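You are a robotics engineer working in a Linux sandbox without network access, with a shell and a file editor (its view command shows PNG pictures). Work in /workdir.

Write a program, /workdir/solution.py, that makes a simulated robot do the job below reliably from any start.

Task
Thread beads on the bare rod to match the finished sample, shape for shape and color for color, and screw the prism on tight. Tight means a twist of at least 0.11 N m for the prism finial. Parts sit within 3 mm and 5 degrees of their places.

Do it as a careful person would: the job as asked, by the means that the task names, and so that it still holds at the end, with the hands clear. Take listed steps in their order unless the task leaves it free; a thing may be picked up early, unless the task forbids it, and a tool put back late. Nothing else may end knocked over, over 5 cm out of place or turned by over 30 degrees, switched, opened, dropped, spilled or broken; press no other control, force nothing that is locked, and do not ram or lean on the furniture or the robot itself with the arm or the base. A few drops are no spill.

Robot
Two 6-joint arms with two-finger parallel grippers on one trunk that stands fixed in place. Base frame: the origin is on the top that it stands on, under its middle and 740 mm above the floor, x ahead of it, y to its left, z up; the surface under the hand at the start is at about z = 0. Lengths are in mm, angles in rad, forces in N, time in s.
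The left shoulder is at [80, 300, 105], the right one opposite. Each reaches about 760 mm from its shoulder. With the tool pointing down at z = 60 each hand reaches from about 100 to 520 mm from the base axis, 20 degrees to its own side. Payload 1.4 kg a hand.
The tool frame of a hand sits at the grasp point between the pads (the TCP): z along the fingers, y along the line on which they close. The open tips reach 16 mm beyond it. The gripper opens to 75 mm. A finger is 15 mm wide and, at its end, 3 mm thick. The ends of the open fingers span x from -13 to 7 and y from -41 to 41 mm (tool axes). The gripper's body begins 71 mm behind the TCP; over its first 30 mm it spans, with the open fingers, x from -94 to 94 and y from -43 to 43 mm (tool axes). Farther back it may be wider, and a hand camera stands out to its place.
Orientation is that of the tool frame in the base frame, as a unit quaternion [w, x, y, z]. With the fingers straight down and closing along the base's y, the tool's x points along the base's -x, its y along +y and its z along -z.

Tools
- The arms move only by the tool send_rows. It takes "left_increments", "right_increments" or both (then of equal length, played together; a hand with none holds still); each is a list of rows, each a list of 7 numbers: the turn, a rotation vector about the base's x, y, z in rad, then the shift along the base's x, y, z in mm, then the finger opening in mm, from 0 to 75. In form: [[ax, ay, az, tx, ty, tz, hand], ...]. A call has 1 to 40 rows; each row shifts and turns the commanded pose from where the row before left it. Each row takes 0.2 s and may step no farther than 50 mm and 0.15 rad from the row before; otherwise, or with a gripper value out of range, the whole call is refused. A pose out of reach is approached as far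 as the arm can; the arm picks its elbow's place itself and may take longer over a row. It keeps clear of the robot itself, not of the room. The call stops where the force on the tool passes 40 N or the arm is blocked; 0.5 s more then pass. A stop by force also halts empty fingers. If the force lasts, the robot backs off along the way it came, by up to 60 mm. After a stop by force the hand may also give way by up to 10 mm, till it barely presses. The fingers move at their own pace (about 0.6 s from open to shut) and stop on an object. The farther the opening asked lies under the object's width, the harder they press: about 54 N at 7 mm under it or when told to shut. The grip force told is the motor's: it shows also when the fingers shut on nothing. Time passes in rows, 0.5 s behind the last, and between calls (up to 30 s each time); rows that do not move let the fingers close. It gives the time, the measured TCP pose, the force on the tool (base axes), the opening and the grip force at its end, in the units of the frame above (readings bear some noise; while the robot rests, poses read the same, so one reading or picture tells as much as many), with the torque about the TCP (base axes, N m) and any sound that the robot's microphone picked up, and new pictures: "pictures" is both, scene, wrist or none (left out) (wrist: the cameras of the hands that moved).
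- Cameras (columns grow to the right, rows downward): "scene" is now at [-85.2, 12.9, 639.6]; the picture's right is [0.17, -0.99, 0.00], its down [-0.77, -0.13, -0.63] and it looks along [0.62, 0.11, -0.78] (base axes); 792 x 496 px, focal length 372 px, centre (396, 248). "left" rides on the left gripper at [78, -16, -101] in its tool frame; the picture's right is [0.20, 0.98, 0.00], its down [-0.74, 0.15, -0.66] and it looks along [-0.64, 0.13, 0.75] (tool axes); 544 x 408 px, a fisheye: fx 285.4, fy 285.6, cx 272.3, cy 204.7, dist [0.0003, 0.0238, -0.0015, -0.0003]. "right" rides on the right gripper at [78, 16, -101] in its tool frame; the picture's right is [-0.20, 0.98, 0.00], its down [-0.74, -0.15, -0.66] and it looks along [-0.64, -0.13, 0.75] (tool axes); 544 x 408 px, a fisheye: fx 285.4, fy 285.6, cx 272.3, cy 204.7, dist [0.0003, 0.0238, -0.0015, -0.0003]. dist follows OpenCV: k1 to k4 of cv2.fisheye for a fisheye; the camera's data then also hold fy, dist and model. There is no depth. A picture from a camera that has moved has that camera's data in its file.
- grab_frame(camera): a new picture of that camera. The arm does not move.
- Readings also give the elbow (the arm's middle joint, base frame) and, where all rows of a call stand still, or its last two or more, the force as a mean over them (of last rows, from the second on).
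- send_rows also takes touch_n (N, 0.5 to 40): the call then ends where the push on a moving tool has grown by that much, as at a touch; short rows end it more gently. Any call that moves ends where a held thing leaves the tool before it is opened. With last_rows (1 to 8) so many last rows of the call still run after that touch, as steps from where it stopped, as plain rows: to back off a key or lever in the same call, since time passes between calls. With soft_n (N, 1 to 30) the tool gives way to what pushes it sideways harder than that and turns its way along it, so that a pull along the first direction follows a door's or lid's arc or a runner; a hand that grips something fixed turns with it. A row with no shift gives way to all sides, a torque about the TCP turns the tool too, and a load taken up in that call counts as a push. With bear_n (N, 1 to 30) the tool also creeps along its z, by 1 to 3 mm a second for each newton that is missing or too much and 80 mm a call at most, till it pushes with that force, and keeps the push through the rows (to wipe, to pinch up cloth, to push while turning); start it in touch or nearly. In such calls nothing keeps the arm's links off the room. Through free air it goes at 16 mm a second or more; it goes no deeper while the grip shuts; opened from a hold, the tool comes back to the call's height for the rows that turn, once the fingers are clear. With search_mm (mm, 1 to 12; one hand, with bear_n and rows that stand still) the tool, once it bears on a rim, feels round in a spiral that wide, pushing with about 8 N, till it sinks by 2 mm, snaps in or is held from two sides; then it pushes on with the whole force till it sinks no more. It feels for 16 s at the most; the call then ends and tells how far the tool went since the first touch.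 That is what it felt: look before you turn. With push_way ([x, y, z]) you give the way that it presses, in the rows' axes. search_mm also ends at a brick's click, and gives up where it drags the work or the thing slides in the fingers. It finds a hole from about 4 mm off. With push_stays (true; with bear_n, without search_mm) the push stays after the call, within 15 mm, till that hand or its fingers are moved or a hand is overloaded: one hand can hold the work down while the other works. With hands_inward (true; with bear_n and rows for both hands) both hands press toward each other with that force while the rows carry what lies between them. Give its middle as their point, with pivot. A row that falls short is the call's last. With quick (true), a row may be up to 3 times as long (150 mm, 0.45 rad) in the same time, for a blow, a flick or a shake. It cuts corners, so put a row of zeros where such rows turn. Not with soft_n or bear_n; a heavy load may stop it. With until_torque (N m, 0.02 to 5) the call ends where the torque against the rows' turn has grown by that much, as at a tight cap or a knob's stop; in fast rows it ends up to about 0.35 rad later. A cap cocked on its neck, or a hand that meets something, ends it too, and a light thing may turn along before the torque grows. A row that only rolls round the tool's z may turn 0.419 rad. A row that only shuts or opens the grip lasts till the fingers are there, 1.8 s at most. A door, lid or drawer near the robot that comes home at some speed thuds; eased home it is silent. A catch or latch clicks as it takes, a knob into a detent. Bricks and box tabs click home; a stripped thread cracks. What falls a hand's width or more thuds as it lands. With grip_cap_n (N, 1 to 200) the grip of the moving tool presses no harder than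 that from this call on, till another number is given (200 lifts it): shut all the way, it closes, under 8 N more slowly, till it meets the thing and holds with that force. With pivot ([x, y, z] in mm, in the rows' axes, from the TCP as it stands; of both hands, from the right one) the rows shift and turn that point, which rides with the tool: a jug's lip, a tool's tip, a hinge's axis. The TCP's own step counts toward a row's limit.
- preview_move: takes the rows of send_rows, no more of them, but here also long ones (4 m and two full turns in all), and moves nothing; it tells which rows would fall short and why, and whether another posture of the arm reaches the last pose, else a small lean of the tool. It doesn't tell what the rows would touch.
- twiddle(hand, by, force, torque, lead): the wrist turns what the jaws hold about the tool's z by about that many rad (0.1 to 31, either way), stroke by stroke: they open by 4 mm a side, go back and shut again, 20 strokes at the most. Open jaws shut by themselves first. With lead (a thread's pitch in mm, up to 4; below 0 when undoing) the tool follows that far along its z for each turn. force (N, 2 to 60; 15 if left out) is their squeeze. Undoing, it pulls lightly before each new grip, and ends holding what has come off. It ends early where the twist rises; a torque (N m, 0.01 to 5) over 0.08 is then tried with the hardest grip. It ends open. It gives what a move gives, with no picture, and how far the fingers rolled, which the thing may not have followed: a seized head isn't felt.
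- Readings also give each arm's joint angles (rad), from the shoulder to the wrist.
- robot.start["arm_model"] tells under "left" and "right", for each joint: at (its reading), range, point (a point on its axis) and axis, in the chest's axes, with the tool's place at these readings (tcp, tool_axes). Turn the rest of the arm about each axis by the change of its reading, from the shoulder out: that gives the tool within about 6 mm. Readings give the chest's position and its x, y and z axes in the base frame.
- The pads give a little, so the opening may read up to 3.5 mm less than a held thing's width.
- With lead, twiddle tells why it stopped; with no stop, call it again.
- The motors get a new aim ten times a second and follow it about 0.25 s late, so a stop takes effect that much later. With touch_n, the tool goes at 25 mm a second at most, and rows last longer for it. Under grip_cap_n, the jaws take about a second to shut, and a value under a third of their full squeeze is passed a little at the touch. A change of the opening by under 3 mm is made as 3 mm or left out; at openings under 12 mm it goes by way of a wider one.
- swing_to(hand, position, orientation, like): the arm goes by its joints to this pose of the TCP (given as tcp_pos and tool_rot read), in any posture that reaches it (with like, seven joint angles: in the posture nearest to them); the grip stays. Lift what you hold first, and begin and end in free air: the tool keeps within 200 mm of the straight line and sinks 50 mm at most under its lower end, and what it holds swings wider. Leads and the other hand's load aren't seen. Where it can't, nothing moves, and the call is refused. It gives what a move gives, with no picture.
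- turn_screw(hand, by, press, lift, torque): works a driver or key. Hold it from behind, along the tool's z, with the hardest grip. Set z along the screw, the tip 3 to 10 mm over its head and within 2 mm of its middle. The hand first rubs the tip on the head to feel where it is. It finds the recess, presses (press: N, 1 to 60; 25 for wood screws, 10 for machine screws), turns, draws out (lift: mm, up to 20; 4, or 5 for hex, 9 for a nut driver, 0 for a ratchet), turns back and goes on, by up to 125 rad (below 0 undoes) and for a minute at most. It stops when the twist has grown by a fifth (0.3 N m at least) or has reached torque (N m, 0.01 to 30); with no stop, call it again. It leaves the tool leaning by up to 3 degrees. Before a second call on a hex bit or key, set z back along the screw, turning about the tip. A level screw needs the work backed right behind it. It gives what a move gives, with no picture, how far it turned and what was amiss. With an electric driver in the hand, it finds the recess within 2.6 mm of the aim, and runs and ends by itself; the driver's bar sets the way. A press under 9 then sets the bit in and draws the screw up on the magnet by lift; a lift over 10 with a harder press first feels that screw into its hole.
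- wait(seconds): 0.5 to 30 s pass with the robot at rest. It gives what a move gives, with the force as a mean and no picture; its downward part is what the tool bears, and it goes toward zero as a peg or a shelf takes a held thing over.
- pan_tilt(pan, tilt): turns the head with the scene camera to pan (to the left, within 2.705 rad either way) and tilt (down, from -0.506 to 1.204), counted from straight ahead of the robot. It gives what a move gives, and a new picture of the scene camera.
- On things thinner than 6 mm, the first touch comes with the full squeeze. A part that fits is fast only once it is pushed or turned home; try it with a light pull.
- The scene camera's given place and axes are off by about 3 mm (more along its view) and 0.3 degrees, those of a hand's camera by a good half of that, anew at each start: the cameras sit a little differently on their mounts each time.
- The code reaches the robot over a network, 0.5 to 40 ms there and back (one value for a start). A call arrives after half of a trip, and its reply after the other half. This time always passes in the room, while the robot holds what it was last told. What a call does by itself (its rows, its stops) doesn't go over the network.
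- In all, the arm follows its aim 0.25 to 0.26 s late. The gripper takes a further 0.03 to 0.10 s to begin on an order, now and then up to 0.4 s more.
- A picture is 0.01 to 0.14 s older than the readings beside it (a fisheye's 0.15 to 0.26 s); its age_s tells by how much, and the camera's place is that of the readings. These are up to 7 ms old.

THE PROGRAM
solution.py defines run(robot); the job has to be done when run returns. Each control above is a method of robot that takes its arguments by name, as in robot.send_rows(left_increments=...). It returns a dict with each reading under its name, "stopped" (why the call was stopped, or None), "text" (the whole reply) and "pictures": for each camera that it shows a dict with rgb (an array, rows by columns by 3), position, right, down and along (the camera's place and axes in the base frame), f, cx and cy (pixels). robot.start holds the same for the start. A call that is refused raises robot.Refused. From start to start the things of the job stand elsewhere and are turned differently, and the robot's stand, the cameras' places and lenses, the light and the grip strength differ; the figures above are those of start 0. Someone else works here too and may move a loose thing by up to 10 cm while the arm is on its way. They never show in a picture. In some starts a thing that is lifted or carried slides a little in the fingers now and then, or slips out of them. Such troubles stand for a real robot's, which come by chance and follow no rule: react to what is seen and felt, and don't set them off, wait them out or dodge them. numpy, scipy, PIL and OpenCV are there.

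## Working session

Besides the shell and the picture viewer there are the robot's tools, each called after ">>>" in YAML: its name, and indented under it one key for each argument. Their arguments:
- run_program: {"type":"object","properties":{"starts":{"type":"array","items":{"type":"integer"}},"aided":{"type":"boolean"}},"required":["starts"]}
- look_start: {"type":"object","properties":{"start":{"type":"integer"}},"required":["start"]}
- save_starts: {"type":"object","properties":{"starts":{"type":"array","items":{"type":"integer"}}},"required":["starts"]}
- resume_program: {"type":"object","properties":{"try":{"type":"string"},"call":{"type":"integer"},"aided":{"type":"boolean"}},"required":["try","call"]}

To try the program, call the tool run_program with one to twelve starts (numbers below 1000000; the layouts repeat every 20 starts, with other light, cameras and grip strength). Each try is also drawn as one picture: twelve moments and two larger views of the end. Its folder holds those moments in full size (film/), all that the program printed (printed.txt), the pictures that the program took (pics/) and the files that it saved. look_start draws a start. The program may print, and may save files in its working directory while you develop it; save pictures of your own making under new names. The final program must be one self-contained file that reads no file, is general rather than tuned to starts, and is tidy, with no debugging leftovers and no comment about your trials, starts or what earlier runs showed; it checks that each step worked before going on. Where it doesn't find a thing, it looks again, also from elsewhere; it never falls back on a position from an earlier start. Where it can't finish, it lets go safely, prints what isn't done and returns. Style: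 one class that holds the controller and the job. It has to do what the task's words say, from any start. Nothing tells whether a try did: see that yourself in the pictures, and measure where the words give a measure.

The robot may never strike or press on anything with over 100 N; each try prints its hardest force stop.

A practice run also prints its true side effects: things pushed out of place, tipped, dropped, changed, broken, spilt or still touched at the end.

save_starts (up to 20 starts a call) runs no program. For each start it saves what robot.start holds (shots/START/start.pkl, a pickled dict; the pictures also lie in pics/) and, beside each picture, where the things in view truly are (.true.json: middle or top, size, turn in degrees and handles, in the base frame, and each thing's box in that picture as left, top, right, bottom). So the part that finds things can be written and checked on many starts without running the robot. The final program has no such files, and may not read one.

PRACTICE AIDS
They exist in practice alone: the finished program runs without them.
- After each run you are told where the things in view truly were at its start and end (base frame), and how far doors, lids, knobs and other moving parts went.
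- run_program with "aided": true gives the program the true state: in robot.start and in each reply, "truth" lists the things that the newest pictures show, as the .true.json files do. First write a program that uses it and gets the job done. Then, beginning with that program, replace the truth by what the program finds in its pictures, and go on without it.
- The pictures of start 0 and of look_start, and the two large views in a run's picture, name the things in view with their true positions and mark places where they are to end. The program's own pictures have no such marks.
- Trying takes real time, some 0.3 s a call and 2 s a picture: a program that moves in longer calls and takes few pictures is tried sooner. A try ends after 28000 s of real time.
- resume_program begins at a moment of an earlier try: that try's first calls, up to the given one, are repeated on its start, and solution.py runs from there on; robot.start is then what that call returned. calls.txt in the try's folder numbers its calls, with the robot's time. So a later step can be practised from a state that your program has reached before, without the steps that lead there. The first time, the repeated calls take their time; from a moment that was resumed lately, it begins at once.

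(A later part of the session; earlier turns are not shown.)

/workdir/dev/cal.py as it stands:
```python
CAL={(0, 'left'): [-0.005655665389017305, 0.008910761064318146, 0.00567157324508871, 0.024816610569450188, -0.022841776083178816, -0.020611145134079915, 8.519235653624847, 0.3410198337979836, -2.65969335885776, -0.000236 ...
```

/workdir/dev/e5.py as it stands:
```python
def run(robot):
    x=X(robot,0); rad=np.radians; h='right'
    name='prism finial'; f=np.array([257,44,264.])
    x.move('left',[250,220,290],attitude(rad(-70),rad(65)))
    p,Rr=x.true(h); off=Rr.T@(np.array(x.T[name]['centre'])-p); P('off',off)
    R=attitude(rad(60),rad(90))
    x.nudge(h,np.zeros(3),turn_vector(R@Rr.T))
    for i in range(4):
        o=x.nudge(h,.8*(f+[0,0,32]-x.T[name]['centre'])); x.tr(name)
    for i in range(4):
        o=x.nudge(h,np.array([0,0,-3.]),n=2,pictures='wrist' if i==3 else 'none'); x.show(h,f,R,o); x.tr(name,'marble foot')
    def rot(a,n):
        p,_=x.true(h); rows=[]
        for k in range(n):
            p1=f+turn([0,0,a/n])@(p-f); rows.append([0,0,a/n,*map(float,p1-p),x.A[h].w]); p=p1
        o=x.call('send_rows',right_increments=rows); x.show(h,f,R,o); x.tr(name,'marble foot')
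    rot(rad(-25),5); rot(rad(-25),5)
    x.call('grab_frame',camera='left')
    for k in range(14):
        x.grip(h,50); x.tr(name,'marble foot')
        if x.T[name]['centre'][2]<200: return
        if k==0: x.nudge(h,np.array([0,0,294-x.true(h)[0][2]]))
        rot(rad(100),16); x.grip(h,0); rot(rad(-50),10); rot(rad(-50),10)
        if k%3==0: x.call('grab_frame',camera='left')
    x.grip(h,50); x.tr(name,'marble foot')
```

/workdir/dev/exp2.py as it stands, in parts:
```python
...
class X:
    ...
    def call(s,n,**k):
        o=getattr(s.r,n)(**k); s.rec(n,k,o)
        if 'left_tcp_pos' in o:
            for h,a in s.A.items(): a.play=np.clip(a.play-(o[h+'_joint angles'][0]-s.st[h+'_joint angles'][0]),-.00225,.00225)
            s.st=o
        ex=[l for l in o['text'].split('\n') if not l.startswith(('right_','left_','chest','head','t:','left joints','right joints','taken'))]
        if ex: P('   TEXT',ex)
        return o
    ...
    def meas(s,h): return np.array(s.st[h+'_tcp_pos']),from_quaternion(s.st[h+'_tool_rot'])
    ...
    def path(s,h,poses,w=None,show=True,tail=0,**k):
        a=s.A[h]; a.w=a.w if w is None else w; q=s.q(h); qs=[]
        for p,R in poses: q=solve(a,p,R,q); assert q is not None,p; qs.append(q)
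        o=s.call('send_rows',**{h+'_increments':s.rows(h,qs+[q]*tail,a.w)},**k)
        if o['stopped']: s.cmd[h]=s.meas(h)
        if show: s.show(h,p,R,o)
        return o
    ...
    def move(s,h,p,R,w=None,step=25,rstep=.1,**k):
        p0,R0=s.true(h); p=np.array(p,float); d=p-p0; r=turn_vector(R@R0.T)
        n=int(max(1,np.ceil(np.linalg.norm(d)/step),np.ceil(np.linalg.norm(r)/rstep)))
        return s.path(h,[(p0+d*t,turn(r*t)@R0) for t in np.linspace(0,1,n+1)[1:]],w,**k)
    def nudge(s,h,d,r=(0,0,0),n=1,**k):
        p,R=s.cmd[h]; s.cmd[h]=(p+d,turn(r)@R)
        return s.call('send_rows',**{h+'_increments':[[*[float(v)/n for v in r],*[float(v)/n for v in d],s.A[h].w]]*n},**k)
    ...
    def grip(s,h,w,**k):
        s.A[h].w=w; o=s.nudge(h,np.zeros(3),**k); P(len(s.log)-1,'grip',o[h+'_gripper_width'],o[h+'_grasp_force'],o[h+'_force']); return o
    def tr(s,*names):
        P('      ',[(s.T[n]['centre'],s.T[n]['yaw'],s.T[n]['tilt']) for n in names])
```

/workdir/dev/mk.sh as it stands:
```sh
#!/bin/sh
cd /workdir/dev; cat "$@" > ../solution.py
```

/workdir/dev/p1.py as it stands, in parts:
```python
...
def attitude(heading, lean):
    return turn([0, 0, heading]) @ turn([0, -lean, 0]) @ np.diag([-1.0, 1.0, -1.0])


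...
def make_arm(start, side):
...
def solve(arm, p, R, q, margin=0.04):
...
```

```bash
cd /workdir; cat > tmp/t.py <<'E'
import sys;sys.path.insert(0,'/workdir/dev')
from p1 import *
import pickle
np.set_printoptions(precision=2,suppress=True,linewidth=190)
st=pickle.load(open(f'/workdir/shots/0/start.pkl','rb')); arm=make_arm(st,'left')
for phi in [35,40,45,55,65,75,90]:
    out=f'{phi}: '
    for r in [200,250,300,350,400,450,500,550,600]:
        p=np.array([60+r,300,292.]); q=solve(arm,p,attitude(0,np.radians(phi)),arm.home); q0=q; a=-5
        while q is not None and a<120:
            a+=5; q=solve(arm,p,attitude(np.radians(a+5),np.radians(phi)),q)
        out+=f'{r}:{a}({q0[1] if q0 is not None else 0:.1f}) '
    print(out)
print(solve(arm,np.array([160,150,310.]),attitude(np.radians(-45),np.radians(50)),arm.home))
E
python3 tmp/t.py; sed -i "s/x.move('left',\[250,220,290\],attitude(rad(-70),rad(65)))/x.move('left',[230,190,290],attitude(rad(-55),rad(42)))/" dev/e5.py; dev/mk.sh p1.py cal.py exp2.py e5.py;python3 -c "
exec(open('tmp/t.py').read().split('for phi')[0]);print(solve(arm,np.array([230,190,290.]),attitude(np.radians(-55),np.radians(42)),arm.home))"
```

```text
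35: 200:15(-0.4) 250:30(-0.3) 300:35(-0.1) 350:30(0.1) 400:20(0.3) 450:-5(0.0) 500:-5(0.0) 550:-5(0.0) 600:-5(0.0) 
40: 200:25(-0.5) 250:35(-0.4) 300:40(-0.2) 350:40(-0.0) 400:35(0.2) 450:20(0.5) 500:-5(0.0) 550:-5(0.0) 600:-5(0.0) 
45: 200:30(-0.6) 250:40(-0.4) 300:45(-0.3) 350:50(-0.1) 400:45(0.1) 450:35(0.3) 500:-5(0.0) 550:-5(0.0) 600:-5(0.0) 
55: 200:35(-0.8) 250:45(-0.6) 300:50(-0.4) 350:55(-0.3) 400:55(-0.1) 450:50(0.1) 500:40(0.3) 550:15(0.6) 600:-5(0.0) 
65: 200:35(-0.9) 250:50(-0.8) 300:55(-0.6) 350:60(-0.4) 400:60(-0.2) 450:60(-0.1) 500:55(0.1) 550:40(0.4) 600:20(0.6) 
75: 200:35(-1.1) 250:50(-0.9) 300:55(-0.7) 350:60(-0.5) 400:60(-0.3) 450:65(-0.2) 500:60(0.0) 550:55(0.2) 600:40(0.4) 
90: 200:25(-1.3) 250:40(-1.1) 300:50(-0.9) 350:55(-0.7) 400:60(-0.4) 450:60(-0.2) 500:65(-0.0) 550:65(0.1) 600:65(0.3) 
[ 1.21 -0.65  1.63  1.32  1.9   0.29]
[ 0.35 -0.48  1.58  1.39  1.17 -0.48]
```

>>> resume_program:
  try: "006_start0"
  call: 140
  aided: true

```text
start 0: the program ran to its end; ended at 293 s after 90 calls; force stops 0; side effects: catcher prism is still touched; picture: runs/009_start0/film.png
truly, at the start (base frame, mm): marble foot middle [257.0, 44.0, 132.0], turned -72.0 degrees; flat onyx bead middle [380.0, 85.0, 7.0], turned 124.0 degrees; round amethyst bead middle [120.0, 86.0, 14.0], turned 9.0 degrees; flat moonstone bead middle [227.0, -191.0, 7.0], turned 5.0 degrees; faceted lapis bead middle [334.0, 191.0, 13.0], turned -133.0 degrees; cube amber bead middle [313.0, 325.0, 11.0], turned -66.0 degrees; barrel jade bead middle [412.0, 11.0, 13.0], turned -16.0 degrees; flat moonstone bead middle [362.0, 396.0, 7.0], turned -143.0 degrees; round rose quartz bead middle [305.0, -187.0, 14.0], turned 129.0 degrees; cube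 lapis bead middle [409.0, 184.0, 11.0], turned 44.0 degrees; faceted amethyst bead middle [474.0, -91.0, 13.0], turned -76.0 degrees; prism finial middle [144.0, 17.0, 17.0], turned -102.0 degrees; square post middle [342.0, -420.0, 14.0], turned 4.0 degrees; medium ring cone middle [262.0, -355.0, 34.0], turned -90.0 degrees; bangle bar middle [422.0, -460.0, 23.0], turned -88.0 degrees; barrel amber bead middle [273.0, 189.0, 13.0], turned -53.0 degrees
truly, at the end (base frame, mm): marble foot middle [255.0, 43.0, 133.0], turned -80.0 degrees; flat onyx bead middle [380.0, 85.0, 7.0], turned 124.0 degrees; round amethyst bead middle [120.0, 86.0, 14.0], turned 9.0 degrees; flat moonstone bead middle [227.0, -191.0, 7.0], turned 5.0 degrees; faceted lapis bead middle [334.0, 191.0, 13.0], turned -133.0 degrees; cube amber bead middle [313.0, 325.0, 11.0], turned -66.0 degrees; barrel jade bead middle [412.0, 11.0, 13.0], turned -16.0 degrees; flat moonstone bead middle [362.0, 396.0, 7.0], turned -143.0 degrees; round rose quartz bead middle [305.0, -187.0, 14.0], turned 129.0 degrees; cube lapis bead middle [255.0, 43.0, 48.0], turned 30.0 degrees; faceted amethyst bead middle [474.0, -91.0, 13.0], turned -76.0 degrees; prism finial middle [255.0, 45.0, 288.0], turned -177.0 degrees; barrel amber bead middle [273.0, 189.0, 13.0], turned -53.0 degrees; round jade bead middle [354.0, -68.0, 14.0], turned -154.0 degrees; finished sample middle [553.0, 89.0, 158.0], turned -80.0 degrees
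```

```bash
cd /workdir; d=$(ls -d runs/* | tail -1); echo $d; cat $d/out.txt | sed 's/to \[257.  44. 264.\]//; s/\.0,/,/g' | tr -d '\n' | sed 's/)\]/)]\n/g' | tr -s ' ' | head -40; ls $d/pics/*.png | xargs -n1 basename | tr '\n' ' '; tail -1 $d/calls.txt
```

```text
runs/009_start0
1 l to [230. 190. 290.] err [-0.1 -2. 0.3] [-0.7 -0.3 -0.2] F [0, 0, -0.8] [0.02, -0.02, 0.03] w 74.9 0.1 off [-2. 0.6 6.2] [([259, 45, 296.0], -120, 0)]
 [([258, 44, 296.0], -120, 0)]
 [([257, 44, 297.0], -120, 0)]
 [([257, 44, 296.0], -120, 0)]
7 r err [-4.5 -5.8 27.9] [ 0.4 -0. -0.3] F [-0.6, 0.4, -1.0] [-0.03, 0.02, -0.02] w 33.0 54.2 [([256, 43, 293.0], -120, 0), ([257, 44, 132.0], -72, 0)]
8 r err [-5. -5.6 23.6] [ 0.4 -0. -0.3] F [1.6, 1, 1.5] [-0.24, 0.19, 0.04] w 33.0 54.4 [([256, 43, 289.0], -120, 0), ([256, 43, 132.0], -72, 0)]
9 r err [-5.1 -5.2 23.6] [ 0.7 -0.1 -0.2] F [1.8, 1.8, 0.5] [-0.21, 0.14, 0.0] w 33.0 54.6 [([257, 44, 289.0], -120, 0), ([257, 44, 132.0], -72, 0)]
10 r err [-5.1 -5.1 23.2] [ 1.1 -0.4 -0.2] F [0.1, 0.9, 1.8] [-0.26, 0.08, -0.01] w 33.0 53.8 [([257, 44, 289.0], -120, 0), ([257, 44, 132.0], -72, 0)]
11 r err [-5.9 -3.1 23.6] [ 1.3 -1.6 -25. ] F [-1, -1.4, -2.6] [0.2, 0.4, 0.05] w 33.0 53.7 [([256, 45, 289.0], -144, 0), ([256, 44, 132.0], -72, 0)]
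12 r err [-2.9 0.7 24.5] [ 1.3 -3.8 -51. ] F [-1.3, -0.8, -2.7] [0.33, 0.01, 0.02] w 33.0 54.0 [([259, 47, 290.0], -170, 1), ([260, 44, 133.0], -69, 1)]
14 grip 50.0 0.0 [0.3, -0.2, -0.9] [([260, 42, 289.0], -170, 0), ([260, 42, 132.0], -69, 0)]
16 r err [-5.8 -7.9 31.7] [ 3.5 2.1 48.9] F [0.1, -0.6, -1.8] [-0.01, 0, -0.01] w 50.1 0.0 [([260, 42, 289.0], -158, 0), ([260, 42, 132.0], -69, 0)]
17 grip 33.5 53.9 [1.4, 0.4, -0.3]18 r err [-4.8 -1.7 32.5] [ 3.4 0.4 -2.2] F [1.7, -1.1, -0.1] [0.1, 0.4, 0.01] w 33.5 54.0 [([256, 46, 290.0], 152, 1), ([258, 42, 133.0], -72, 1)]
19 r err [-4.7 5.8 33.7] [ 3.2 -3.1 -51.1] F [-0.8, -1.4, 0.4] [0.36, 0.1, 0.03] w 33.3 53.7 [([256, 51, 291.0], 104, 3), ([258, 45, 134.0], -72, 2)]
21 grip 50.5 1.1 [1.5, -2.4, -0.9] [([259, 39, 289.0], 104, 0), ([259, 39, 132.0], -72, 0)]
22 r err [-8.5 -6.5 32.1] [ 3.4 2.1 49. ] F [-1.5, -0.4, 0.3] [-0.01, 0.03, -0.06] w 50.4 0.1 [([259, 39, 289.0], 144, 0), ([259, 39, 132.0], -72, 0)]
23 grip 32.3 54.4 [1.5, 1.8, -0.4]24 r err [-3.7 0.1 33.2] [ 3.4 0.2 -1.9] F [1.1, -1, 0.8] [0.19, 0.23, 0.0] w 32.3 53.7 [([255, 43, 290.0], 92, 1), ([257, 40, 133.0], -74, 1)]
25 r err [-3. 6.8 34.3] [ 2.7 -3.5 -51. ] F [-1.1, -1.2, -0.3] [0.29, -0.09, 0.02] w 32.3 54.0 [([254, 50, 291.0], 43, 3), ([256, 43, 134.0], -75, 3)]
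26 grip 50.5 1.1 [-0.5, -1.9, -1.0] [([257, 39, 289.0], 39, 0), ([257, 38, 132.0], -75, 0)]
27 r err [-12.4 -3.6 32.7] [ 3.4 2.1 49.4] F [-0.6, 0.4, -0.1] [-0.01, 0.02, -0.01] w 50.4 0.1 [([257, 37, 289.0], 90, 0), ([257, 37, 132.0], -75, 0)]
28 grip 30.5 54.1 [0.7, 1.4, 0.0]29 r err [-2.8 4.4 33.8] [ 3.5 0.1 -2.1] F [1.4, -1.1, 0.1] [0.13, 0.23, 0.04] w 30.5 54.0 [([252, 41, 290.0], 38, 2), ([255, 38, 134.0], -76, 1)]
30 r err [ 1.7 7.9 35. ] [ 2.8 -3.4 -50.9] F [-0.1, -2.3, 0.0] [0.33, -0.14, 0.02] w 30.5 53.6 [([253, 50, 291.0], -10, 3), ([254, 42, 134.0], -77, 3)]
31 grip 50.5 1.3 [0.2, -1.5, -1.2] [([255, 38, 289.0], -10, 1), ([256, 37, 132.0], -77, 1)]
32 r err [-13.7 -0. 30.8] [ 3.3 2.1 50. ] F [0.7, 0.6, 0.1] [0.01, 0.02, 0.01] w 50.5 0.0 [([256, 36, 289.0], 41, 0), ([256, 36, 132.0], -77, 0)]
33 grip 30.1 54.1 [2, 2, -0.3]34 r err [-1.4 7.2 32.4] [ 2.9 -0. -1.9] F [2.6, -0.1, 0.1] [0.33, 0.13, 0.05] w 30.1 53.7 [([251, 41, 290.0], -10, 2), ([254, 38, 133.0], -78, 2)]
35 r err [ 6.1 7.7 33.3] [ 2.3 -3.6 -51.5] F [-0.5, -3.3, -0.8] [0.28, -0.21, 0.03] w 30.1 53.3 [([253, 50, 291.0], -59, 3), ([254, 42, 134.0], -78, 3)]
37 grip 50.3 0.8 [1.1, -1.7, -1.2] [([255, 39, 289.0], -59, 1), ([255, 37, 133.0], -78, 1)]
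38 r err [-16.8 3.1 31.4] [ 3.3 2. 49.1] F [1.1, -1.2, -0.9] [0.01, 0, 0.0] w 50.1 0.2 [([256, 35, 289.0], 10, 0), ([256, 35, 132.0], -78, 0)]
39 grip 30.7 53.9 [1.6, 0.7, 0.3]40 r err [ 0.7 11. 32.8] [ 3. -0.2 -2.2] F [1.4, -0.9, 0.3] [0.25, 0.08, 0.04] w 30.7 53.9 [([252, 42, 290.0], -45, 2), ([254, 38, 134.0], -79, 2)]
41 r err [ 8. 9.8 34.5] [ 1.9 -3.8 -51. ] F [-0.8, -2.1, -0.4] [0.18, -0.18, 0.04] w 30.7 54.2 [([252, 51, 291.0], -94, 3), ([252, 42, 135.0], -81, 3)]
42 grip 49.7 0.5 [0, -1.6, -1.9] [([252, 40, 289.0], -95, 1), ([253, 37, 133.0], -81, 1)]
43 r err [-20. 6. 31.5] [ 3.2 2.2 49.7] F [-0.4, -0.9, -0.4] [0.01, 0, -0.03] w 49.6 0.0 [([253, 35, 289.0], -47, 0), ([253, 35, 132.0], -81, 0)]
44 grip 29.3 54.0 [1.6, 1.2, 0.4]45 r err [ 1.5 13.9 33. ] [ 3.1 -0.1 -2. ] F [1.3, -1.1, 0.4] [0.26, 0.11, 0.04] w 29.3 53.8 [([250, 41, 290.0], -98, 1), ([253, 38, 133.0], -80, 1)]
46 r err [12.6 9.7 34.3] [ 2.2 -3.8 -51.9] F [1, -1.4, -0.5] [0.25, 0.2, 0.05] w 29.1 54.4 [([253, 51, 291.0], -148, 3), ([254, 43, 134.0], -80, 3)]
47 grip 50.3 0.8 [0.2, -2.4, -0.9] [([254, 40, 289.0], -148, 1), ([255, 38, 133.0], -80, 1)]
48 r err [-19.7 9.7 31.2] [ 3.4 1.8 49.1] F [0.1, 0.9, -0.6] [-0.01, 0.03, -0.01] w 50.3 0.1 [([255, 36, 289.0], -75, 0), ([255, 36, 132.0], -80, 0)]
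49 grip 30.7 53.9 [2.8, 0.1, 0.0]50 r err [ 2.2 17.6 32.6] [ 3.2 -0.3 -2.1] F [1.9, -1, -0.3] [0.08, 0.25, 0.09] w 30.5 54.2 [([250, 43, 290.0], -129, 2), ([253, 40, 134.0], -80, 2)]
51 r err [14.7 12.8 34.1] [ 1.9 -3.9 -51.3] F [-0.4, -2.5, 0.2] [0.2, -0.21, 0.04] w 30.5 53.6 [([252, 54, 291.0], -178, 3), ([253, 44, 135.0], -80, 3)]
53 grip 50.5 0.3 [-0.2, -2.1, -1.6] [([253, 44, 289.0], -179, 1), ([254, 40, 133.0], -80, 1)]
54 r err [-21.7 10.9 31.6] [ 3.3 2. 49.1] F [0.2, 0.7, -0.5] [0.04, 0.03, 0.05] w 50.5 0.6 [([254, 37, 288.0], -129, 0), ([254, 37, 132.0], -80, 0)]
165_left.png 165_scene.png 176_right.png 179_left.png 187_left.png 206_left.png 225_left.png 244_left.png 262_left.png 230 293.4 s send_rows
```

```bash
cd /workdir; cat > dev/e6.py <<'E'
def run(robot):
    x=X(robot,0); rad=np.radians; h='right'
    name='prism finial'
    def ax(): return np.array([*x.T['marble foot']['centre'][:2],294.])+[-1.5,-1,0]
    def pose(a): 
        R=attitude(rad(a),rad(60)); return f-R[:,2]*4,R
    x.nudge(h,np.array([0,0,5.]));x.grip(h,70); x.tr(name,'marble foot'); f=ax()
    x.cmd[h]=x.meas(h)
    x.move(h,*pose(60)); a=60
    for k in range(17):
        f=ax()
        x.path(h,[pose(b) for b in np.linspace(a,105,15)[1:]],show=False)
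        x.grip(h,0,grip_cap_n=15)
        x.path(h,[pose(b) for b in np.linspace(105,55,11)[1:]]); x.tr(name,'marble foot')
        x.path(h,[pose(b) for b in np.linspace(55,5,11)[1:]]); x.tr(name,'marble foot'); a=5
        x.A[h].w=70; x.nudge(h,np.zeros(3))
        if k%2==0: x.call('grab_frame',camera='right')
        if abs(x.T['marble foot']['yaw']+72)>30: break
    x.tr(name,'marble foot')
E
dev/mk.sh p1.py cal.py exp2.py e6.py;python3 -c "
exec(open('tmp/t.py').read().split('for phi')[0]);exec(open('dev/cal.py').read());arm=make_arm(st,'right');arm.errors=np.array(CAL[0,'right'])
for a in (5,105):print(solve(arm,np.array([257,44,294.]),attitude(np.radians(a),np.radians(60)),arm.home))"
```

```text
[1.36 0.28 1.   1.36 2.57 0.98]
[ 0.8   0.09  1.29  1.01  0.74 -0.74]
```

>>> resume_program:
  try: "009_start0"
  call: 150
  aided: true

```text
start 0: the program crashed; ended at 327 s after 84 calls; force stops 0; side effects: none; picture: runs/010_start0/film.png
truly, at the start (base frame, mm): marble foot middle [257.0, 44.0, 132.0], turned -72.0 degrees; flat onyx bead middle [380.0, 85.0, 7.0], turned 124.0 degrees; round amethyst bead middle [120.0, 86.0, 14.0], turned 9.0 degrees; flat moonstone bead middle [227.0, -191.0, 7.0], turned 5.0 degrees; faceted lapis bead middle [334.0, 191.0, 13.0], turned -133.0 degrees; cube amber bead middle [313.0, 325.0, 11.0], turned -66.0 degrees; barrel jade bead middle [412.0, 11.0, 13.0], turned -16.0 degrees; flat moonstone bead middle [362.0, 396.0, 7.0], turned -143.0 degrees; round rose quartz bead middle [305.0, -187.0, 14.0], turned 129.0 degrees; cube lapis bead middle [409.0, 184.0, 11.0], turned 44.0 degrees; faceted amethyst bead middle [474.0, -91.0, 13.0], turned -76.0 degrees; prism finial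 middle [144.0, 17.0, 17.0], turned -102.0 degrees; square post middle [342.0, -420.0, 14.0], turned 4.0 degrees; medium ring cone middle [262.0, -355.0, 34.0], turned -90.0 degrees; bangle bar middle [422.0, -460.0, 23.0], turned -88.0 degrees; barrel amber bead middle [273.0, 189.0, 13.0], turned -53.0 degrees
truly, at the end (base frame, mm): marble foot middle [257.0, 44.0, 132.0], turned -73.0 degrees; flat onyx bead middle [380.0, 85.0, 7.0], turned 124.0 degrees; round amethyst bead middle [120.0, 86.0, 14.0], turned 9.0 degrees; flat moonstone bead middle [227.0, -191.0, 7.0], turned 5.0 degrees; faceted lapis bead middle [334.0, 191.0, 13.0], turned -133.0 degrees; cube amber bead middle [313.0, 325.0, 11.0], turned -66.0 degrees; barrel jade bead middle [412.0, 11.0, 13.0], turned -16.0 degrees; flat moonstone bead middle [362.0, 396.0, 7.0], turned -143.0 degrees; round rose quartz bead middle [305.0, -187.0, 14.0], turned 129.0 degrees; cube lapis bead middle [256.0, 43.0, 47.0], turned 38.0 degrees; faceted amethyst bead middle [474.0, -91.0, 13.0], turned -76.0 degrees; prism finial middle [257.0, 44.0, 286.0], turned -97.0 degrees; barrel amber bead middle [273.0, 189.0, 13.0], turned -53.0 degrees; round jade bead middle [354.0, -68.0, 14.0], turned -154.0 degrees; finished sample middle [553.0, 89.0, 158.0], turned -80.0 degrees
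Traceback (most recent call last):
  File "solution.py", line 171, in run
    x.path(h,[pose(b) for b in np.linspace(55,5,11)[1:]]); x.tr(name,'marble foot'); a=5
    ~~~~~~^^^^^^^^^^^^^^^^^^^^^^^^^^^^^^^^^^^^^^^^^^^^^^^
  File "solution.py", line 133, in path
    o=s.call('send_rows',**{h+'_increments':s.rows(h,qs+[q]*tail,a.w)},**k)
  File "solution.py", line 113, in call
    o=getattr(s.r,n)(**k); s.rec(n,k,o)
Refused: row 1 steps farther than a row can; nothing moved
```

```bash
cd /workdir; d=$(ls -d runs/* | tail -1); echo $d; cat $d/out.txt | grep -v grip | sed 's/to \[[^]]*\]//; s/\.0,/,/g; s/ w .*//' | tr -d '\n' | sed 's/)\]/)]\n/g' | tr -s ' ' | head -40; ls $d/pics/*.png | xargs -n1 basename | tr '\n' ' '; tail -1 $d/calls.txt
```

```text
runs/010_start0
 [([257, 44, 289.0], -120, 0), ([257, 44, 132.0], -72, 0)]
3 r err [-2.1 -0.3 6.8] [ 1. -0.5 0.1] F [-0.4, -0.4, -1.8] [0.04, -0.03, 0.01]6 r err [0.7 0.7 8.6] [ 0.8 -0.9 0.8] F [0.4, 1, -1.8] [-0.08, -0.14, 0.04] [([257, 44, 289.0], -169, 0), ([257, 44, 132.0], -72, 0)]
7 r err [0.4 0.1 8.3] [ 0.1 -1. 0.5] F [0, -0.5, -1.2] [-0.11, 0, 0.05] [([257, 44, 289.0], 141, 0), ([257, 44, 132.0], -72, 0)]
12 r err [0.3 0.5 8.1] [ 0.9 -0.7 0.5] F [1.3, 2.1, -0.9] [-0.03, -0.07, 0.05] [([257, 44, 289.0], 91, 0), ([257, 44, 132.0], -72, 0)]
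13 r err [ 0.5 -0. 8.1] [ 0.3 -0.9 0.5] F [0.4, -0.8, -1.1] [-0.09, -0.02, 0.02] [([257, 44, 289.0], 41, 0), ([257, 44, 132.0], -72, 0)]
17 r err [0.1 0.3 7.6] [ 0.9 -0.6 0.4] F [1.4, 3.4, -1.1] [-0.01, -0.02, 0.03] [([257, 44, 289.0], -9, 0), ([257, 44, 132.0], -72, 0)]
18 r err [-0.2 0.1 7.4] [ 0.6 -1. 0.3] F [1.3, -1, -2.5] [-0.13, -0.01, 0.04] [([257, 44, 289.0], -60, 0), ([257, 44, 132.0], -72, 0)]
23 r err [0.8 0.3 7.6] [ 1. -0.6 0.5] F [0.4, 1.4, -1.3] [0.03, 0.01, 0.03] [([257, 44, 288.0], -109, 0), ([257, 44, 132.0], -73, 0)]
24 r err [ 0.2 -0.2 7.3] [ 0.4 -0.8 0.2] F [1.5, -0.9, -1.6] [-0.05, 0, 0.05] [([257, 44, 288.0], -159, 0), ([257, 44, 132.0], -73, 0)]
28 r err [0.4 0.5 7.9] [ 0.9 -0.6 0.7] F [2.1, 1.8, -1.7] [0, -0.06, 0.03] [([257, 44, 288.0], 152, 0), ([257, 44, 132.0], -73, 0)]
29 r err [ 0.4 -0.3 7.7] [ 0.3 -0.8 0.4] F [1.1, -0.3, -1.0] [-0.11, -0.03, 0.05] [([257, 44, 288.0], 102, 0), ([257, 44, 132.0], -73, 0)]
34 r err [ 0.4 -0.1 8.3] [ 1.1 -0.7 0.8] F [0.8, 2.4, -0.7] [-0.04, -0.1, 0.06] [([257, 44, 288.0], 52, 0), ([257, 44, 132.0], -73, 0)]
35 r err [-0.4 0.1 8.3] [ 0.5 -0.8 0.3] F [1, -1.1, -0.9] [-0.01, -0.02, 0.0] [([257, 44, 288.0], 2, 0), ([257, 44, 132.0], -73, 0)]
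39 r err [0.2 0.6 8. ] [ 1. -0.6 0.6] F [0.4, 1.9, 1.5] [-0.01, 0.01, 0.02] [([257, 44, 288.0], -48, 0), ([257, 44, 132.0], -73, 0)]
40 r err [0.5 0.1 7.9] [ 0.5 -0.9 0.8] F [-0.3, 0.4, -1.3] [-0.21, 0.07, 0.01] [([257, 43, 288.0], -98, 0), ([257, 44, 132.0], -73, 0)]
45 r err [0.3 0.3 8.6] [ 1.2 -0.7 0.4] F [0.7, 1.4, 0.7] [-0.04, 0.03, 0.01] [([257, 44, 288.0], -148, 0), ([257, 44, 132.0], -73, 0)]
46 r err [ 1.2 -0.7 8.7] [ 0.7 -0.8 0.7] F [-0.6, -0.4, 1.6] [-0.13, 0, 0.02] [([257, 44, 287.0], 163, 0), ([257, 44, 132.0], -73, 0)]
50 r err [ 0.6 -0. 7.3] [ 1. -0.3 0.2] F [0.1, 0.9, -1.5] [0.02, -0.03, 0.04] [([257, 44, 287.0], 113, 0), ([257, 44, 132.0], -73, 0)]
51 r err [-0. -0.3 7.4] [ 0.6 -0.6 0.5] F [1.2, -0.8, -0.8] [-0.12, 0, 0.06] [([257, 44, 287.0], 64, 0), ([257, 44, 132.0], -73, 0)]
56 r err [ 0.5 -0.4 7.7] [ 0.8 -0.5 0.7] F [0, 1.3, 1.6] [-0.09, -0.07, 0.0] [([257, 44, 287.0], 14, 0), ([257, 44, 132.0], -73, 0)]
57 r err [ 0.1 -0.5 7.3] [ 0.4 -0.9 0.6] F [0.8, 0.4, -1.3] [-0.14, 0.03, 0.0] [([257, 44, 287.0], -36, 0), ([257, 44, 132.0], -73, 0)]
61 r err [-0.4 0.1 7.3] [ 0.9 -0.4 0.6] F [0, 0.4, -0.4] [0.03, -0.02, 0.05] [([257, 44, 287.0], -86, 0), ([257, 44, 132.0], -73, 0)]
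62 r err [-0. -0.1 7.7] [ 0.5 -0.9 0.6] F [-0.6, -0.5, -0.1] [-0.14, 0.02, 0.04] [([257, 44, 287.0], -136, 0), ([257, 44, 132.0], -73, 0)]
67 r err [ 1. -0.3 7.6] [ 0.9 -0.1 0.8] F [0, 1.7, -0.4] [-0.07, -0.06, -0.01] [([257, 43, 287.0], 175, 0), ([257, 44, 132.0], -73, 0)]
68 r err [0.5 0. 7.3] [ 0.7 -0.7 0.7] F [0.5, -0.7, -1.5] [-0.15, -0.01, 0.07] [([257, 44, 287.0], 125, 0), ([257, 44, 132.0], -73, 0)]
72 r err [ 0.9 -0.2 7.9] [ 1.1 -0.4 0.7] F [0.5, 1.5, -0.2] [-0.08, -0.11, 0.03] [([257, 44, 286.0], 76, 0), ([257, 44, 132.0], -73, 0)]
73 r err [ 0.2 -0.3 7.8] [ 0.7 -1. 0.4] F [0.2, -1.5, -2.0] [-0.07, -0.02, 0.03] [([257, 44, 286.0], 26, 0), ([257, 44, 132.0], -73, 0)]
78 r err [ 0.8 -0.1 7.7] [ 0.9 -0.2 0.6] F [0.4, 0.3, -1.6] [0.03, -0.03, 0.03] [([257, 44, 286.0], -24, 0), ([257, 44, 132.0], -73, 0)]
79 r err [-0.1 -0.6 7.6] [ 0.8 -0.8 0.1] F [0.2, -1.1, -1.3] [0.05, 0.02, 0.02] [([257, 44, 286.0], -74, 0), ([257, 44, 132.0], -73, 0)]
 TEXT ['stopped in row 8 (right hand): the held thing left the tool; the commanded pose is now the measured one']83 r err [ 3.4 5.7 23.2] [ 3.9 -2. 13.6] F [-0.7, -0.1, 1.8] [-0.02, -0.01, 0.04] [([257, 44, 286.0], -97, 0), ([257, 44, 132.0], -73, 0)]
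177_right.png 188_right.png 202_right.png 215_right.png 228_right.png 241_right.png 254_right.png 266_right.png 233 326.4 s send_rows
```

```bash
cd /workdir; cat > dev/e7.py <<'E'
def run(robot):
    x=X(robot,0); rad=np.radians; h='right'
    name='prism finial'
    f=np.array([257,44,291.])+[-1.5,-1,0]
    def pose(a): 
        R=attitude(rad(a),rad(60)); return f-R[:,2]*4,R
    x.A[h].w=70
    x.move(h,*pose(105)); x.grip(h,0,grip_cap_n=200)
    for a in range(102,20,-3):
        o=x.path(h,[pose(a)],tail=3); x.tr(name,'marble foot')
    x.grip(h,70,pictures='both'); x.tr(name,'marble foot'); x.call('grab_frame',camera='left')
E
dev/mk.sh p1.py cal.py exp2.py e7.py
```

```text
(no output)
```

>>> resume_program:
  try: "010_start0"
  call: 231
  aided: true

```text
start 0: the program ran to its end; ended at 361 s after 32 calls; force stops 0; side effects: none; picture: runs/011_start0/film.png
truly, at the start (base frame, mm): marble foot middle [257.0, 44.0, 132.0], turned -72.0 degrees; flat onyx bead middle [380.0, 85.0, 7.0], turned 124.0 degrees; round amethyst bead middle [120.0, 86.0, 14.0], turned 9.0 degrees; flat moonstone bead middle [227.0, -191.0, 7.0], turned 5.0 degrees; faceted lapis bead middle [334.0, 191.0, 13.0], turned -133.0 degrees; cube amber bead middle [313.0, 325.0, 11.0], turned -66.0 degrees; barrel jade bead middle [412.0, 11.0, 13.0], turned -16.0 degrees; flat moonstone bead middle [362.0, 396.0, 7.0], turned -143.0 degrees; round rose quartz bead middle [305.0, -187.0, 14.0], turned 129.0 degrees; cube lapis bead middle [409.0, 184.0, 11.0], turned 44.0 degrees; faceted amethyst bead middle [474.0, -91.0, 13.0], turned -76.0 degrees; prism finial middle [144.0, 17.0, 17.0], turned -102.0 degrees; square post middle [342.0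, -420.0, 14.0], turned 4.0 degrees; medium ring cone middle [262.0, -355.0, 34.0], turned -90.0 degrees; bangle bar middle [422.0, -460.0, 23.0], turned -88.0 degrees; barrel amber bead middle [273.0, 189.0, 13.0], turned -53.0 degrees
truly, at the end (base frame, mm): marble foot middle [257.0, 44.0, 132.0], turned -73.0 degrees; flat onyx bead middle [380.0, 85.0, 7.0], turned 124.0 degrees; round amethyst bead middle [120.0, 86.0, 14.0], turned 9.0 degrees; flat moonstone bead middle [227.0, -191.0, 7.0], turned 5.0 degrees; faceted lapis bead middle [334.0, 191.0, 13.0], turned -133.0 degrees; cube amber bead middle [313.0, 325.0, 11.0], turned -66.0 degrees; barrel jade bead middle [412.0, 11.0, 13.0], turned -16.0 degrees; flat moonstone bead middle [362.0, 396.0, 7.0], turned -143.0 degrees; round rose quartz bead middle [305.0, -187.0, 14.0], turned 129.0 degrees; cube lapis bead middle [256.0, 43.0, 47.0], turned 38.0 degrees; faceted amethyst bead middle [474.0, -91.0, 13.0], turned -76.0 degrees; prism finial middle [257.0, 44.0, 286.0], turned -157.0 degrees; barrel amber bead middle [273.0, 189.0, 13.0], turned -53.0 degrees; round jade bead middle [354.0, -68.0, 14.0], turned -154.0 degrees; finished sample middle [553.0, 89.0, 158.0], turned -80.0 degrees
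```

```bash
cd /workdir; d=$(ls -d runs/* | tail -1); echo $d; cat $d/out.txt | sed 's/to \[[^]]*\]//; s/\.0,/,/g' | tr -d '\n' | sed 's/)\]/)]\n/g' | tr -s ' ' | head -40; ls $d/pics/*.png | xargs -n1 basename | tr '\n' ' '; tail -1 $d/calls.txt
```

```text
runs/011_start0
1 r err [ 1. -0.4 -1.1] [-0. 0.4 0.1] F [-0.5, -0.5, -0.5] [-0.01, -0.02, 0.0] w 70.6 0.0 2 grip 33.0 54.4 [1.1, -0.9, 1.0]3 r err [ 0.6 -0.8 -1.1] [0. 0.4 0.8] F [0.4, 2.1, -0.3] [-0.06, -0.1, -0.01] w 33.0 54.4 [([257, 44, 286.0], -76, 0), ([257, 44, 132.0], -73, 0)]
4 r err [ 0.3 -0.7 -1.2] [0.1 0.4 0.4] F [-0.4, 1.3, 0.8] [-0.04, -0.06, 0.01] w 33.0 54.2 [([257, 44, 286.0], -80, 0), ([257, 44, 132.0], -73, 0)]
5 r err [ 0.6 -0.1 -1. ] [-0.1 0.5 0.9] F [-0.4, -1.6, 1.0] [0.07, -0.13, -0.01] w 33.0 53.5 [([257, 44, 286.0], -82, 0), ([257, 44, 132.0], -73, 0)]
6 r err [ 0.1 -0.6 -1.2] [0.1 0.4 1. ] F [-0.7, 1.3, 0.2] [-0.02, -0.1, -0.01] w 33.0 54.1 [([257, 44, 286.0], -85, 0), ([257, 44, 132.0], -73, 0)]
7 r err [-0.2 -0.3 -1.3] [-0.1 0.3 1.1] F [1.2, -0.9, 1.3] [0.08, 0.06, 0.02] w 33.0 54.3 [([257, 44, 286.0], -88, 0), ([257, 44, 132.0], -73, 0)]
8 r err [ 0.1 -0.7 -1. ] [-0. 0.4 0.6] F [0.3, -0.6, 0.2] [0.02, -0.09, 0.01] w 33.0 54.6 [([257, 44, 286.0], -92, 0), ([257, 44, 132.0], -73, 0)]
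9 r err [ 0.1 -0.7 -1.1] [0.1 0.4 1. ] F [0.2, 1.1, 0.8] [-0.05, -0.13, 0.03] w 33.0 53.9 [([257, 44, 286.0], -94, 0), ([257, 44, 132.0], -73, 0)]
10 r err [ 0. -0.5 -1.2] [0. 0.4 0.9] F [-0.6, 0, 0.2] [-0.03, -0.21, 0.03] w 33.0 54.1 [([257, 44, 286.0], -97, 0), ([257, 44, 132.0], -73, 0)]
11 r err [-0.2 -0.7 -1.1] [0. 0.4 1. ] F [-0.4, -1.5, -0.2] [0.03, -0.11, 0.06] w 33.0 53.8 [([257, 44, 286.0], -100, 0), ([257, 44, 132.0], -73, 0)]
12 r err [-0.2 -0.8 -1.1] [0.1 0.3 0.6] F [0.7, 2.1, 0.0] [-0.04, 0.04, -0.03] w 33.0 54.0 [([257, 44, 286.0], -104, 0), ([257, 44, 132.0], -73, 0)]
13 r err [-0. -0.6 -1.1] [0. 0.3 0.6] F [0.7, 0.5, 0.1] [-0.07, 0.02, 0.0] w 33.0 53.9 [([257, 44, 286.0], -107, 0), ([257, 44, 132.0], -73, 0)]
14 r err [ 0. -0.7 -1.1] [0.1 0.3 0.7] F [0.1, 1.7, 0.1] [-0.12, 0, 0.0] w 33.0 53.8 [([257, 44, 286.0], -110, 0), ([257, 44, 132.0], -73, 0)]
15 r err [ 0. -0.7 -1.1] [0. 0.3 0.8] F [0.5, 1.4, 1.0] [-0.06, 0.05, 0.0] w 33.0 53.8 [([257, 44, 286.0], -113, 0), ([257, 44, 132.0], -73, 0)]
16 r err [-0. -0.8 -1.2] [0.1 0.3 0.9] F [-0.3, 1.3, 0.2] [-0.05, 0.05, 0.0] w 33.0 53.8 [([257, 44, 286.0], -115, 0), ([257, 44, 132.0], -73, 0)]
17 r err [-0.1 -0.6 -1. ] [-0. 0.3 0.5] F [0.1, -1.2, 0.0] [0.11, 0.03, 0.04] w 33.0 54.3 [([257, 44, 286.0], -119, 0), ([257, 44, 132.0], -73, 0)]
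18 r err [-0.3 -0.7 -1.1] [0. 0.3 0.7] F [1.4, -0.1, -0.7] [-0.05, 0.09, 0.01] w 33.0 54.6 [([257, 44, 286.0], -122, 0), ([257, 44, 132.0], -73, 0)]
19 r err [-0.2 -0.6 -1.1] [0. 0.3 0.7] F [-0.8, -1.4, 0.8] [0.14, 0.04, 0.04] w 33.0 54.1 [([257, 44, 286.0], -125, 0), ([257, 44, 132.0], -73, 0)]
20 r err [-0.3 -0.8 -1.1] [0.1 0.3 0.7] F [1.7, 1.5, -2.4] [-0.05, 0.08, 0.0] w 33.0 53.9 [([257, 44, 286.0], -128, 0), ([257, 44, 132.0], -73, 0)]
21 r err [-0.6 -0.8 -1. ] [0.2 0.1 1.1] F [1.3, 1.9, -0.4] [0, 0.07, -0.01] w 33.0 54.0 [([256, 43, 286.0], -130, 0), ([256, 44, 132.0], -73, 0)]
22 r err [-0.6 -0.8 -1.1] [0.2 0.2 1.1] F [0.8, 2, -0.7] [-0.05, 0.07, -0.02] w 33.0 53.5 [([256, 43, 286.0], -133, 0), ([257, 43, 132.0], -73, 0)]
23 r err [-0.5 -0.6 -1. ] [0.3 0.3 0.8] F [0.4, 1.3, -2.6] [0.02, -0.03, 0.02] w 33.0 54.6 [([257, 44, 286.0], -136, 0), ([257, 44, 132.0], -73, 0)]
24 r err [-0.8 -0.8 -0.9] [0.3 0.1 1. ] F [1.1, 2.2, -1.5] [0.01, 0.07, 0.0] w 33.0 53.6 [([256, 44, 286.0], -139, 0), ([257, 44, 132.0], -73, 0)]
25 r err [-0.8 -0.4 -0.9] [0.4 0.2 0.9] F [1.1, 1.5, -0.7] [-0.02, 0.08, 0.01] w 33.0 53.9 [([256, 44, 286.0], -142, 0), ([257, 44, 132.0], -73, 0)]
26 r err [-0.5 -0.5 -0.9] [0.3 0.2 1. ] F [1, -1.7, -0.9] [0.06, 0.06, 0.06] w 33.0 54.0 [([257, 44, 286.0], -145, 0), ([257, 44, 132.0], -73, 0)]
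27 r err [-0.9 -0.3 -1.1] [0.4 0.2 1. ] F [1.1, 0.8, -0.8] [-0.01, 0.08, 0.0] w 33.0 54.0 [([257, 44, 286.0], -148, 0), ([257, 44, 132.0], -73, 0)]
28 r err [-0.9 -0.3 -1.1] [0.3 0.3 0.9] F [-0.2, 0.5, -1.6] [0.03, -0.08, 0.02] w 33.0 53.7 [([257, 44, 286.0], -151, 0), ([257, 44, 132.0], -73, 0)]
29 r err [-1. -0.3 -0.9] [0.3 0.2 0.9] F [0.8, -1.5, -0.7] [0.02, 0.05, 0.02] w 33.0 53.8 [([257, 44, 286.0], -154, 0), ([257, 44, 132.0], -73, 0)]
30 r err [-0.9 -0.4 -0.9] [0.4 0.2 1. ] F [-0.2, -1.9, 0.2] [-0.01, 0.05, 0.02] w 33.0 54.2 [([257, 44, 286.0], -157, 0), ([257, 44, 132.0], -73, 0)]
31 grip 70.1 0.1 [0.5, 1, -0.1] [([257, 44, 286.0], -157, 0), ([257, 44, 132.0], -73, 0)]
308_right.png 308_scene.png 309_left.png 263 361.5 s grab_frame
```

```bash
cd /workdir; cat > dev/e7.py <<'E'
def run(robot):
    x=X(robot,0); rad=np.radians; h='right'
    name='prism finial'
    f=np.array([257,44,292.])+[-1.5,-1,0]
    def pose(a): 
        R=attitude(rad(a),rad(60)); return f-R[:,2]*4,R
    x.A[h].w=70; a=21
    for k in range(5):
        x.path(h,[pose(b) for b in np.linspace(a,105,15)[1:]],show=False); x.grip(h,0,grip_cap_n=200)
        for a in range(100,4,-5):
            o=x.path(h,[pose(a)],tail=2); x.tr(name,'marble foot')
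            if abs(x.T['marble foot']['yaw']+73)>15: break
        x.grip(h,70); x.tr(name,'marble foot')
        if abs(x.T['marble foot']['yaw']+73)>15: break
    x.call('grab_frame',camera='right')
E
dev/mk.sh p1.py cal.py exp2.py e7.py
```

```text
(no output)
```

>>> resume_program:
  try: "011_start0"
  call: 262
  aided: true

```text
start 0: the program ran to its end; ended at 504 s after 116 calls; force stops 0; side effects: none; picture: runs/012_start0/film.png
truly, at the start (base frame, mm): marble foot middle [257.0, 44.0, 132.0], turned -72.0 degrees; flat onyx bead middle [380.0, 85.0, 7.0], turned 124.0 degrees; round amethyst bead middle [120.0, 86.0, 14.0], turned 9.0 degrees; flat moonstone bead middle [227.0, -191.0, 7.0], turned 5.0 degrees; faceted lapis bead middle [334.0, 191.0, 13.0], turned -133.0 degrees; cube amber bead middle [313.0, 325.0, 11.0], turned -66.0 degrees; barrel jade bead middle [412.0, 11.0, 13.0], turned -16.0 degrees; flat moonstone bead middle [362.0, 396.0, 7.0], turned -143.0 degrees; round rose quartz bead middle [305.0, -187.0, 14.0], turned 129.0 degrees; cube lapis bead middle [409.0, 184.0, 11.0], turned 44.0 degrees; faceted amethyst bead middle [474.0, -91.0, 13.0], turned -76.0 degrees; prism finial middle [144.0, 17.0, 17.0], turned -102.0 degrees; square post middle [342.0, -420.0, 14.0], turned 4.0 degrees; medium ring cone middle [262.0, -355.0, 34.0], turned -90.0 degrees; bangle bar middle [422.0, -460.0, 23.0], turned -88.0 degrees; barrel amber bead middle [273.0, 189.0, 13.0], turned -53.0 degrees
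truly, at the end (base frame, mm): marble foot middle [257.0, 43.0, 132.0], turned -73.0 degrees; flat onyx bead middle [380.0, 85.0, 7.0], turned 124.0 degrees; round amethyst bead middle [120.0, 86.0, 14.0], turned 9.0 degrees; flat moonstone bead middle [227.0, -191.0, 7.0], turned 5.0 degrees; faceted lapis bead middle [334.0, 191.0, 13.0], turned -133.0 degrees; cube amber bead middle [313.0, 325.0, 11.0], turned -66.0 degrees; barrel jade bead middle [412.0, 11.0, 13.0], turned -16.0 degrees; flat moonstone bead middle [362.0, 396.0, 7.0], turned -143.0 degrees; round rose quartz bead middle [305.0, -187.0, 14.0], turned 129.0 degrees; cube lapis bead middle [257.0, 43.0, 47.0], turned 37.0 degrees; faceted amethyst bead middle [474.0, -91.0, 13.0], turned -76.0 degrees; prism finial middle [257.0, 43.0, 285.0], turned 67.0 degrees; barrel amber bead middle [273.0, 189.0, 13.0], turned -53.0 degrees; round jade bead middle [354.0, -68.0, 14.0], turned -154.0 degrees; finished sample middle [553.0, 89.0, 158.0], turned -80.0 degrees
```

```bash
cd /workdir; d=$(ls -d runs/* | tail -1); echo $d; cat $d/out.txt | sed 's/to \[[^]]*\]//; s/\.0,/,/g' | tr -d '\n' | sed 's/)\]/)]\n/g' | tr -s ' ' | tail -24; ls $d/pics/*.png | xargs -n1 basename | tr '\n' ' '; tail -1 $d/calls.txt
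```

```text
runs/012_start0
90 r err [ 1.4 -0.6 0.4] [ 0.1 -0.2 0.3] F [-0.9, -0.6, 0.2] [-0.01, -0.09, 0.0] w 30.8 54.4 [([257, 43, 285.0], 170, 0), ([257, 43, 132.0], -73, 0)]
91 r err [ 0.8 -0.4 0.3] [ 0.2 -0.1 0.4] F [0.3, 0.4, -0.9] [-0.15, -0.04, 0.02] w 30.8 53.8 [([257, 43, 285.0], 165, 0), ([257, 43, 132.0], -73, 0)]
92 grip 69.9 0.1 [0.8, -0.1, -1.1] [([257, 43, 285.0], 165, 0), ([257, 43, 132.0], -73, 0)]
94 grip 31.9 53.7 [0.2, 1.7, 0.2]95 r err [ 0.4 -0.4 0.2] [0.4 0.1 0.4] F [0.3, 0.6, 1.8] [-0.13, -0.07, 0.02] w 31.9 53.8 [([257, 43, 285.0], 161, 0), ([257, 43, 132.0], -73, 0)]
96 r err [ 0.4 -0.3 0.3] [0.4 0.1 0.4] F [0.5, 1.8, 0.3] [-0.07, -0.04, 0.0] w 31.9 54.1 [([257, 43, 285.0], 156, 0), ([257, 43, 132.0], -73, 0)]
97 r err [ 0.3 -0.1 0.3] [0.3 0.1 0.6] F [-0.1, -0.2, 0.6] [0.11, -0.13, -0.03] w 31.8 53.6 [([257, 43, 285.0], 151, 0), ([257, 43, 132.0], -73, 0)]
98 r err [ 0.1 -0. 0.1] [ 0.3 -0. 0.5] F [-0.5, -0.3, 1.0] [0.05, -0.04, 0.03] w 31.8 53.7 [([257, 43, 285.0], 146, 0), ([257, 43, 132.0], -73, 0)]
99 r err [ 0.4 -0.2 0.2] [0.1 0. 0.8] F [-0.5, -0.7, 0.4] [0.1, -0.2, 0.05] w 31.8 54.3 [([257, 43, 285.0], 141, 0), ([257, 43, 132.0], -73, 0)]
100 r err [ 0.3 -0.3 0.2] [ 0.3 -0.1 0.4] F [-0.2, 0.1, 1.8] [-0.08, -0.02, -0.02] w 31.8 53.9 [([257, 43, 285.0], 136, 0), ([257, 43, 132.0], -73, 0)]
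101 r err [ 0.7 -0.5 0.1] [ 0.2 -0.3 0.4] F [0.9, 1.2, 1.4] [-0.12, 0, 0.02] w 31.8 53.7 [([257, 43, 285.0], 131, 0), ([257, 43, 132.0], -73, 0)]
102 r err [ 0.5 -0.5 0.2] [ 0.2 -0.3 0.4] F [0.9, 1.8, 0.7] [-0.14, 0, 0.01] w 31.8 54.2 [([257, 43, 285.0], 126, 0), ([257, 43, 132.0], -73, 0)]
103 r err [ 0.5 -0.3 0.1] [ 0.1 -0.2 0.5] F [-0.2, -2, 0.7] [-0.02, 0.04, 0.08] w 31.8 53.8 [([257, 43, 285.0], 121, 0), ([257, 43, 132.0], -73, 0)]
104 r err [ 0.4 -0.3 0.3] [ 0.3 -0.3 0.6] F [1.3, 1.4, -0.9] [-0.12, 0.09, 0.05] w 31.8 53.7 [([257, 43, 285.0], 116, 0), ([257, 43, 132.0], -73, 0)]
105 r err [ 0.4 -0.4 0.1] [ 0.3 -0.3 0.6] F [1.3, 2.4, 0.9] [-0.11, 0.01, 0.0] w 31.6 54.0 [([257, 43, 285.0], 111, 0), ([257, 43, 132.0], -73, 0)]
106 r err [ 0.4 -0.3 -0. ] [ 0.1 -0.2 0.6] F [-0.3, -0.3, -1.7] [-0.04, -0.21, 0.01] w 31.6 54.5 [([257, 43, 285.0], 106, 0), ([257, 43, 132.0], -73, 0)]
107 r err [ 0.3 -0.3 0.1] [ 0.4 -0.4 0.6] F [1, 0.4, -0.2] [-0.13, 0.03, 0.03] w 31.6 54.1 [([257, 43, 285.0], 101, 0), ([257, 43, 132.0], -73, 0)]
108 r err [ 0.5 -0.5 0.1] [ 0.1 -0.3 0.4] F [-0.3, -0.6, 0.2] [0.04, 0.01, 0.01] w 31.6 54.0 [([257, 43, 285.0], 96, 0), ([257, 43, 132.0], -73, 0)]
109 r err [ 0.3 -0.4 0.1] [ 0.2 -0.3 0.7] F [-0.3, 0.7, -0.1] [-0.14, -0.15, -0.01] w 31.6 53.9 [([257, 43, 285.0], 92, 0), ([257, 43, 132.0], -73, 0)]
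110 r err [ 0.8 -0.7 0.1] [ 0.2 -0.2 0.3] F [-0.4, 0.1, 0.4] [-0.1, -0.11, 0.01] w 31.6 53.9 [([257, 43, 285.0], 86, 0), ([257, 43, 132.0], -73, 0)]
111 r err [ 0.4 -0.6 0.3] [ 0.2 -0.2 0.5] F [-1, -0.3, 1.0] [-0.09, -0.1, -0.04] w 31.6 53.8 [([257, 43, 285.0], 82, 0), ([257, 43, 132.0], -73, 0)]
112 r err [ 0.8 -0.7 0.2] [-0. -0.1 0.2] F [-0.7, -1.5, -1.1] [-0.01, -0.13, -0.02] w 31.6 53.6 [([257, 43, 285.0], 76, 0), ([257, 43, 132.0], -73, 0)]
113 r err [ 0.8 -0.9 0.2] [ 0. -0.1 0.2] F [-1, -0.7, -0.6] [-0.02, -0.14, -0.01] w 31.6 54.2 [([257, 43, 285.0], 71, 0), ([257, 43, 132.0], -73, 0)]
114 r err [ 0.4 -0.8 0.1] [ 0.1 -0.1 0.4] F [0.8, 0.8, -0.5] [-0.1, 0.04, 0.03] w 31.6 53.8 [([257, 43, 285.0], 67, 0), ([257, 43, 132.0], -73, 0)]
115 grip 69.7 0.0 [0.4, -0.8, -0.7] [([257, 43, 285.0], 67, 0), ([257, 43, 132.0], -73, 0)]
309_right.png 309_scene.png 431_right.png 378 503.9 s grab_frame
```

```bash
cd /workdir; cat > dev/e7.py <<'E'
def run(robot):
    x=X(robot,0); rad=np.radians; h='right'
    name='prism finial'
    f=np.array([257,43.5,290.5])+[-1.5,-1,0]
    def pose(a): 
        R=attitude(rad(a),rad(60)); return f-R[:,2]*4,R
    x.A[h].w=70; a=5
    for k in range(14):
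        x.path(h,[pose(b) for b in np.linspace(a,105,15)[1:]],show=False); x.grip(h,0,grip_cap_n=200)
        for a in range(80,4,-25):
            o=x.path(h,[pose(b) for b in np.linspace(a+25,a,6)[1:]]); x.tr(name,'marble foot')
            if abs(x.T['marble foot']['yaw']+73)>10 or o['stopped']: break
        x.grip(h,70)
        if abs(x.T['marble foot']['yaw']+73)>10 or o['stopped']: break
    x.call('grab_frame',camera='right')
E
dev/mk.sh p1.py cal.py exp2.py e7.py
```

```text
(no output)
```

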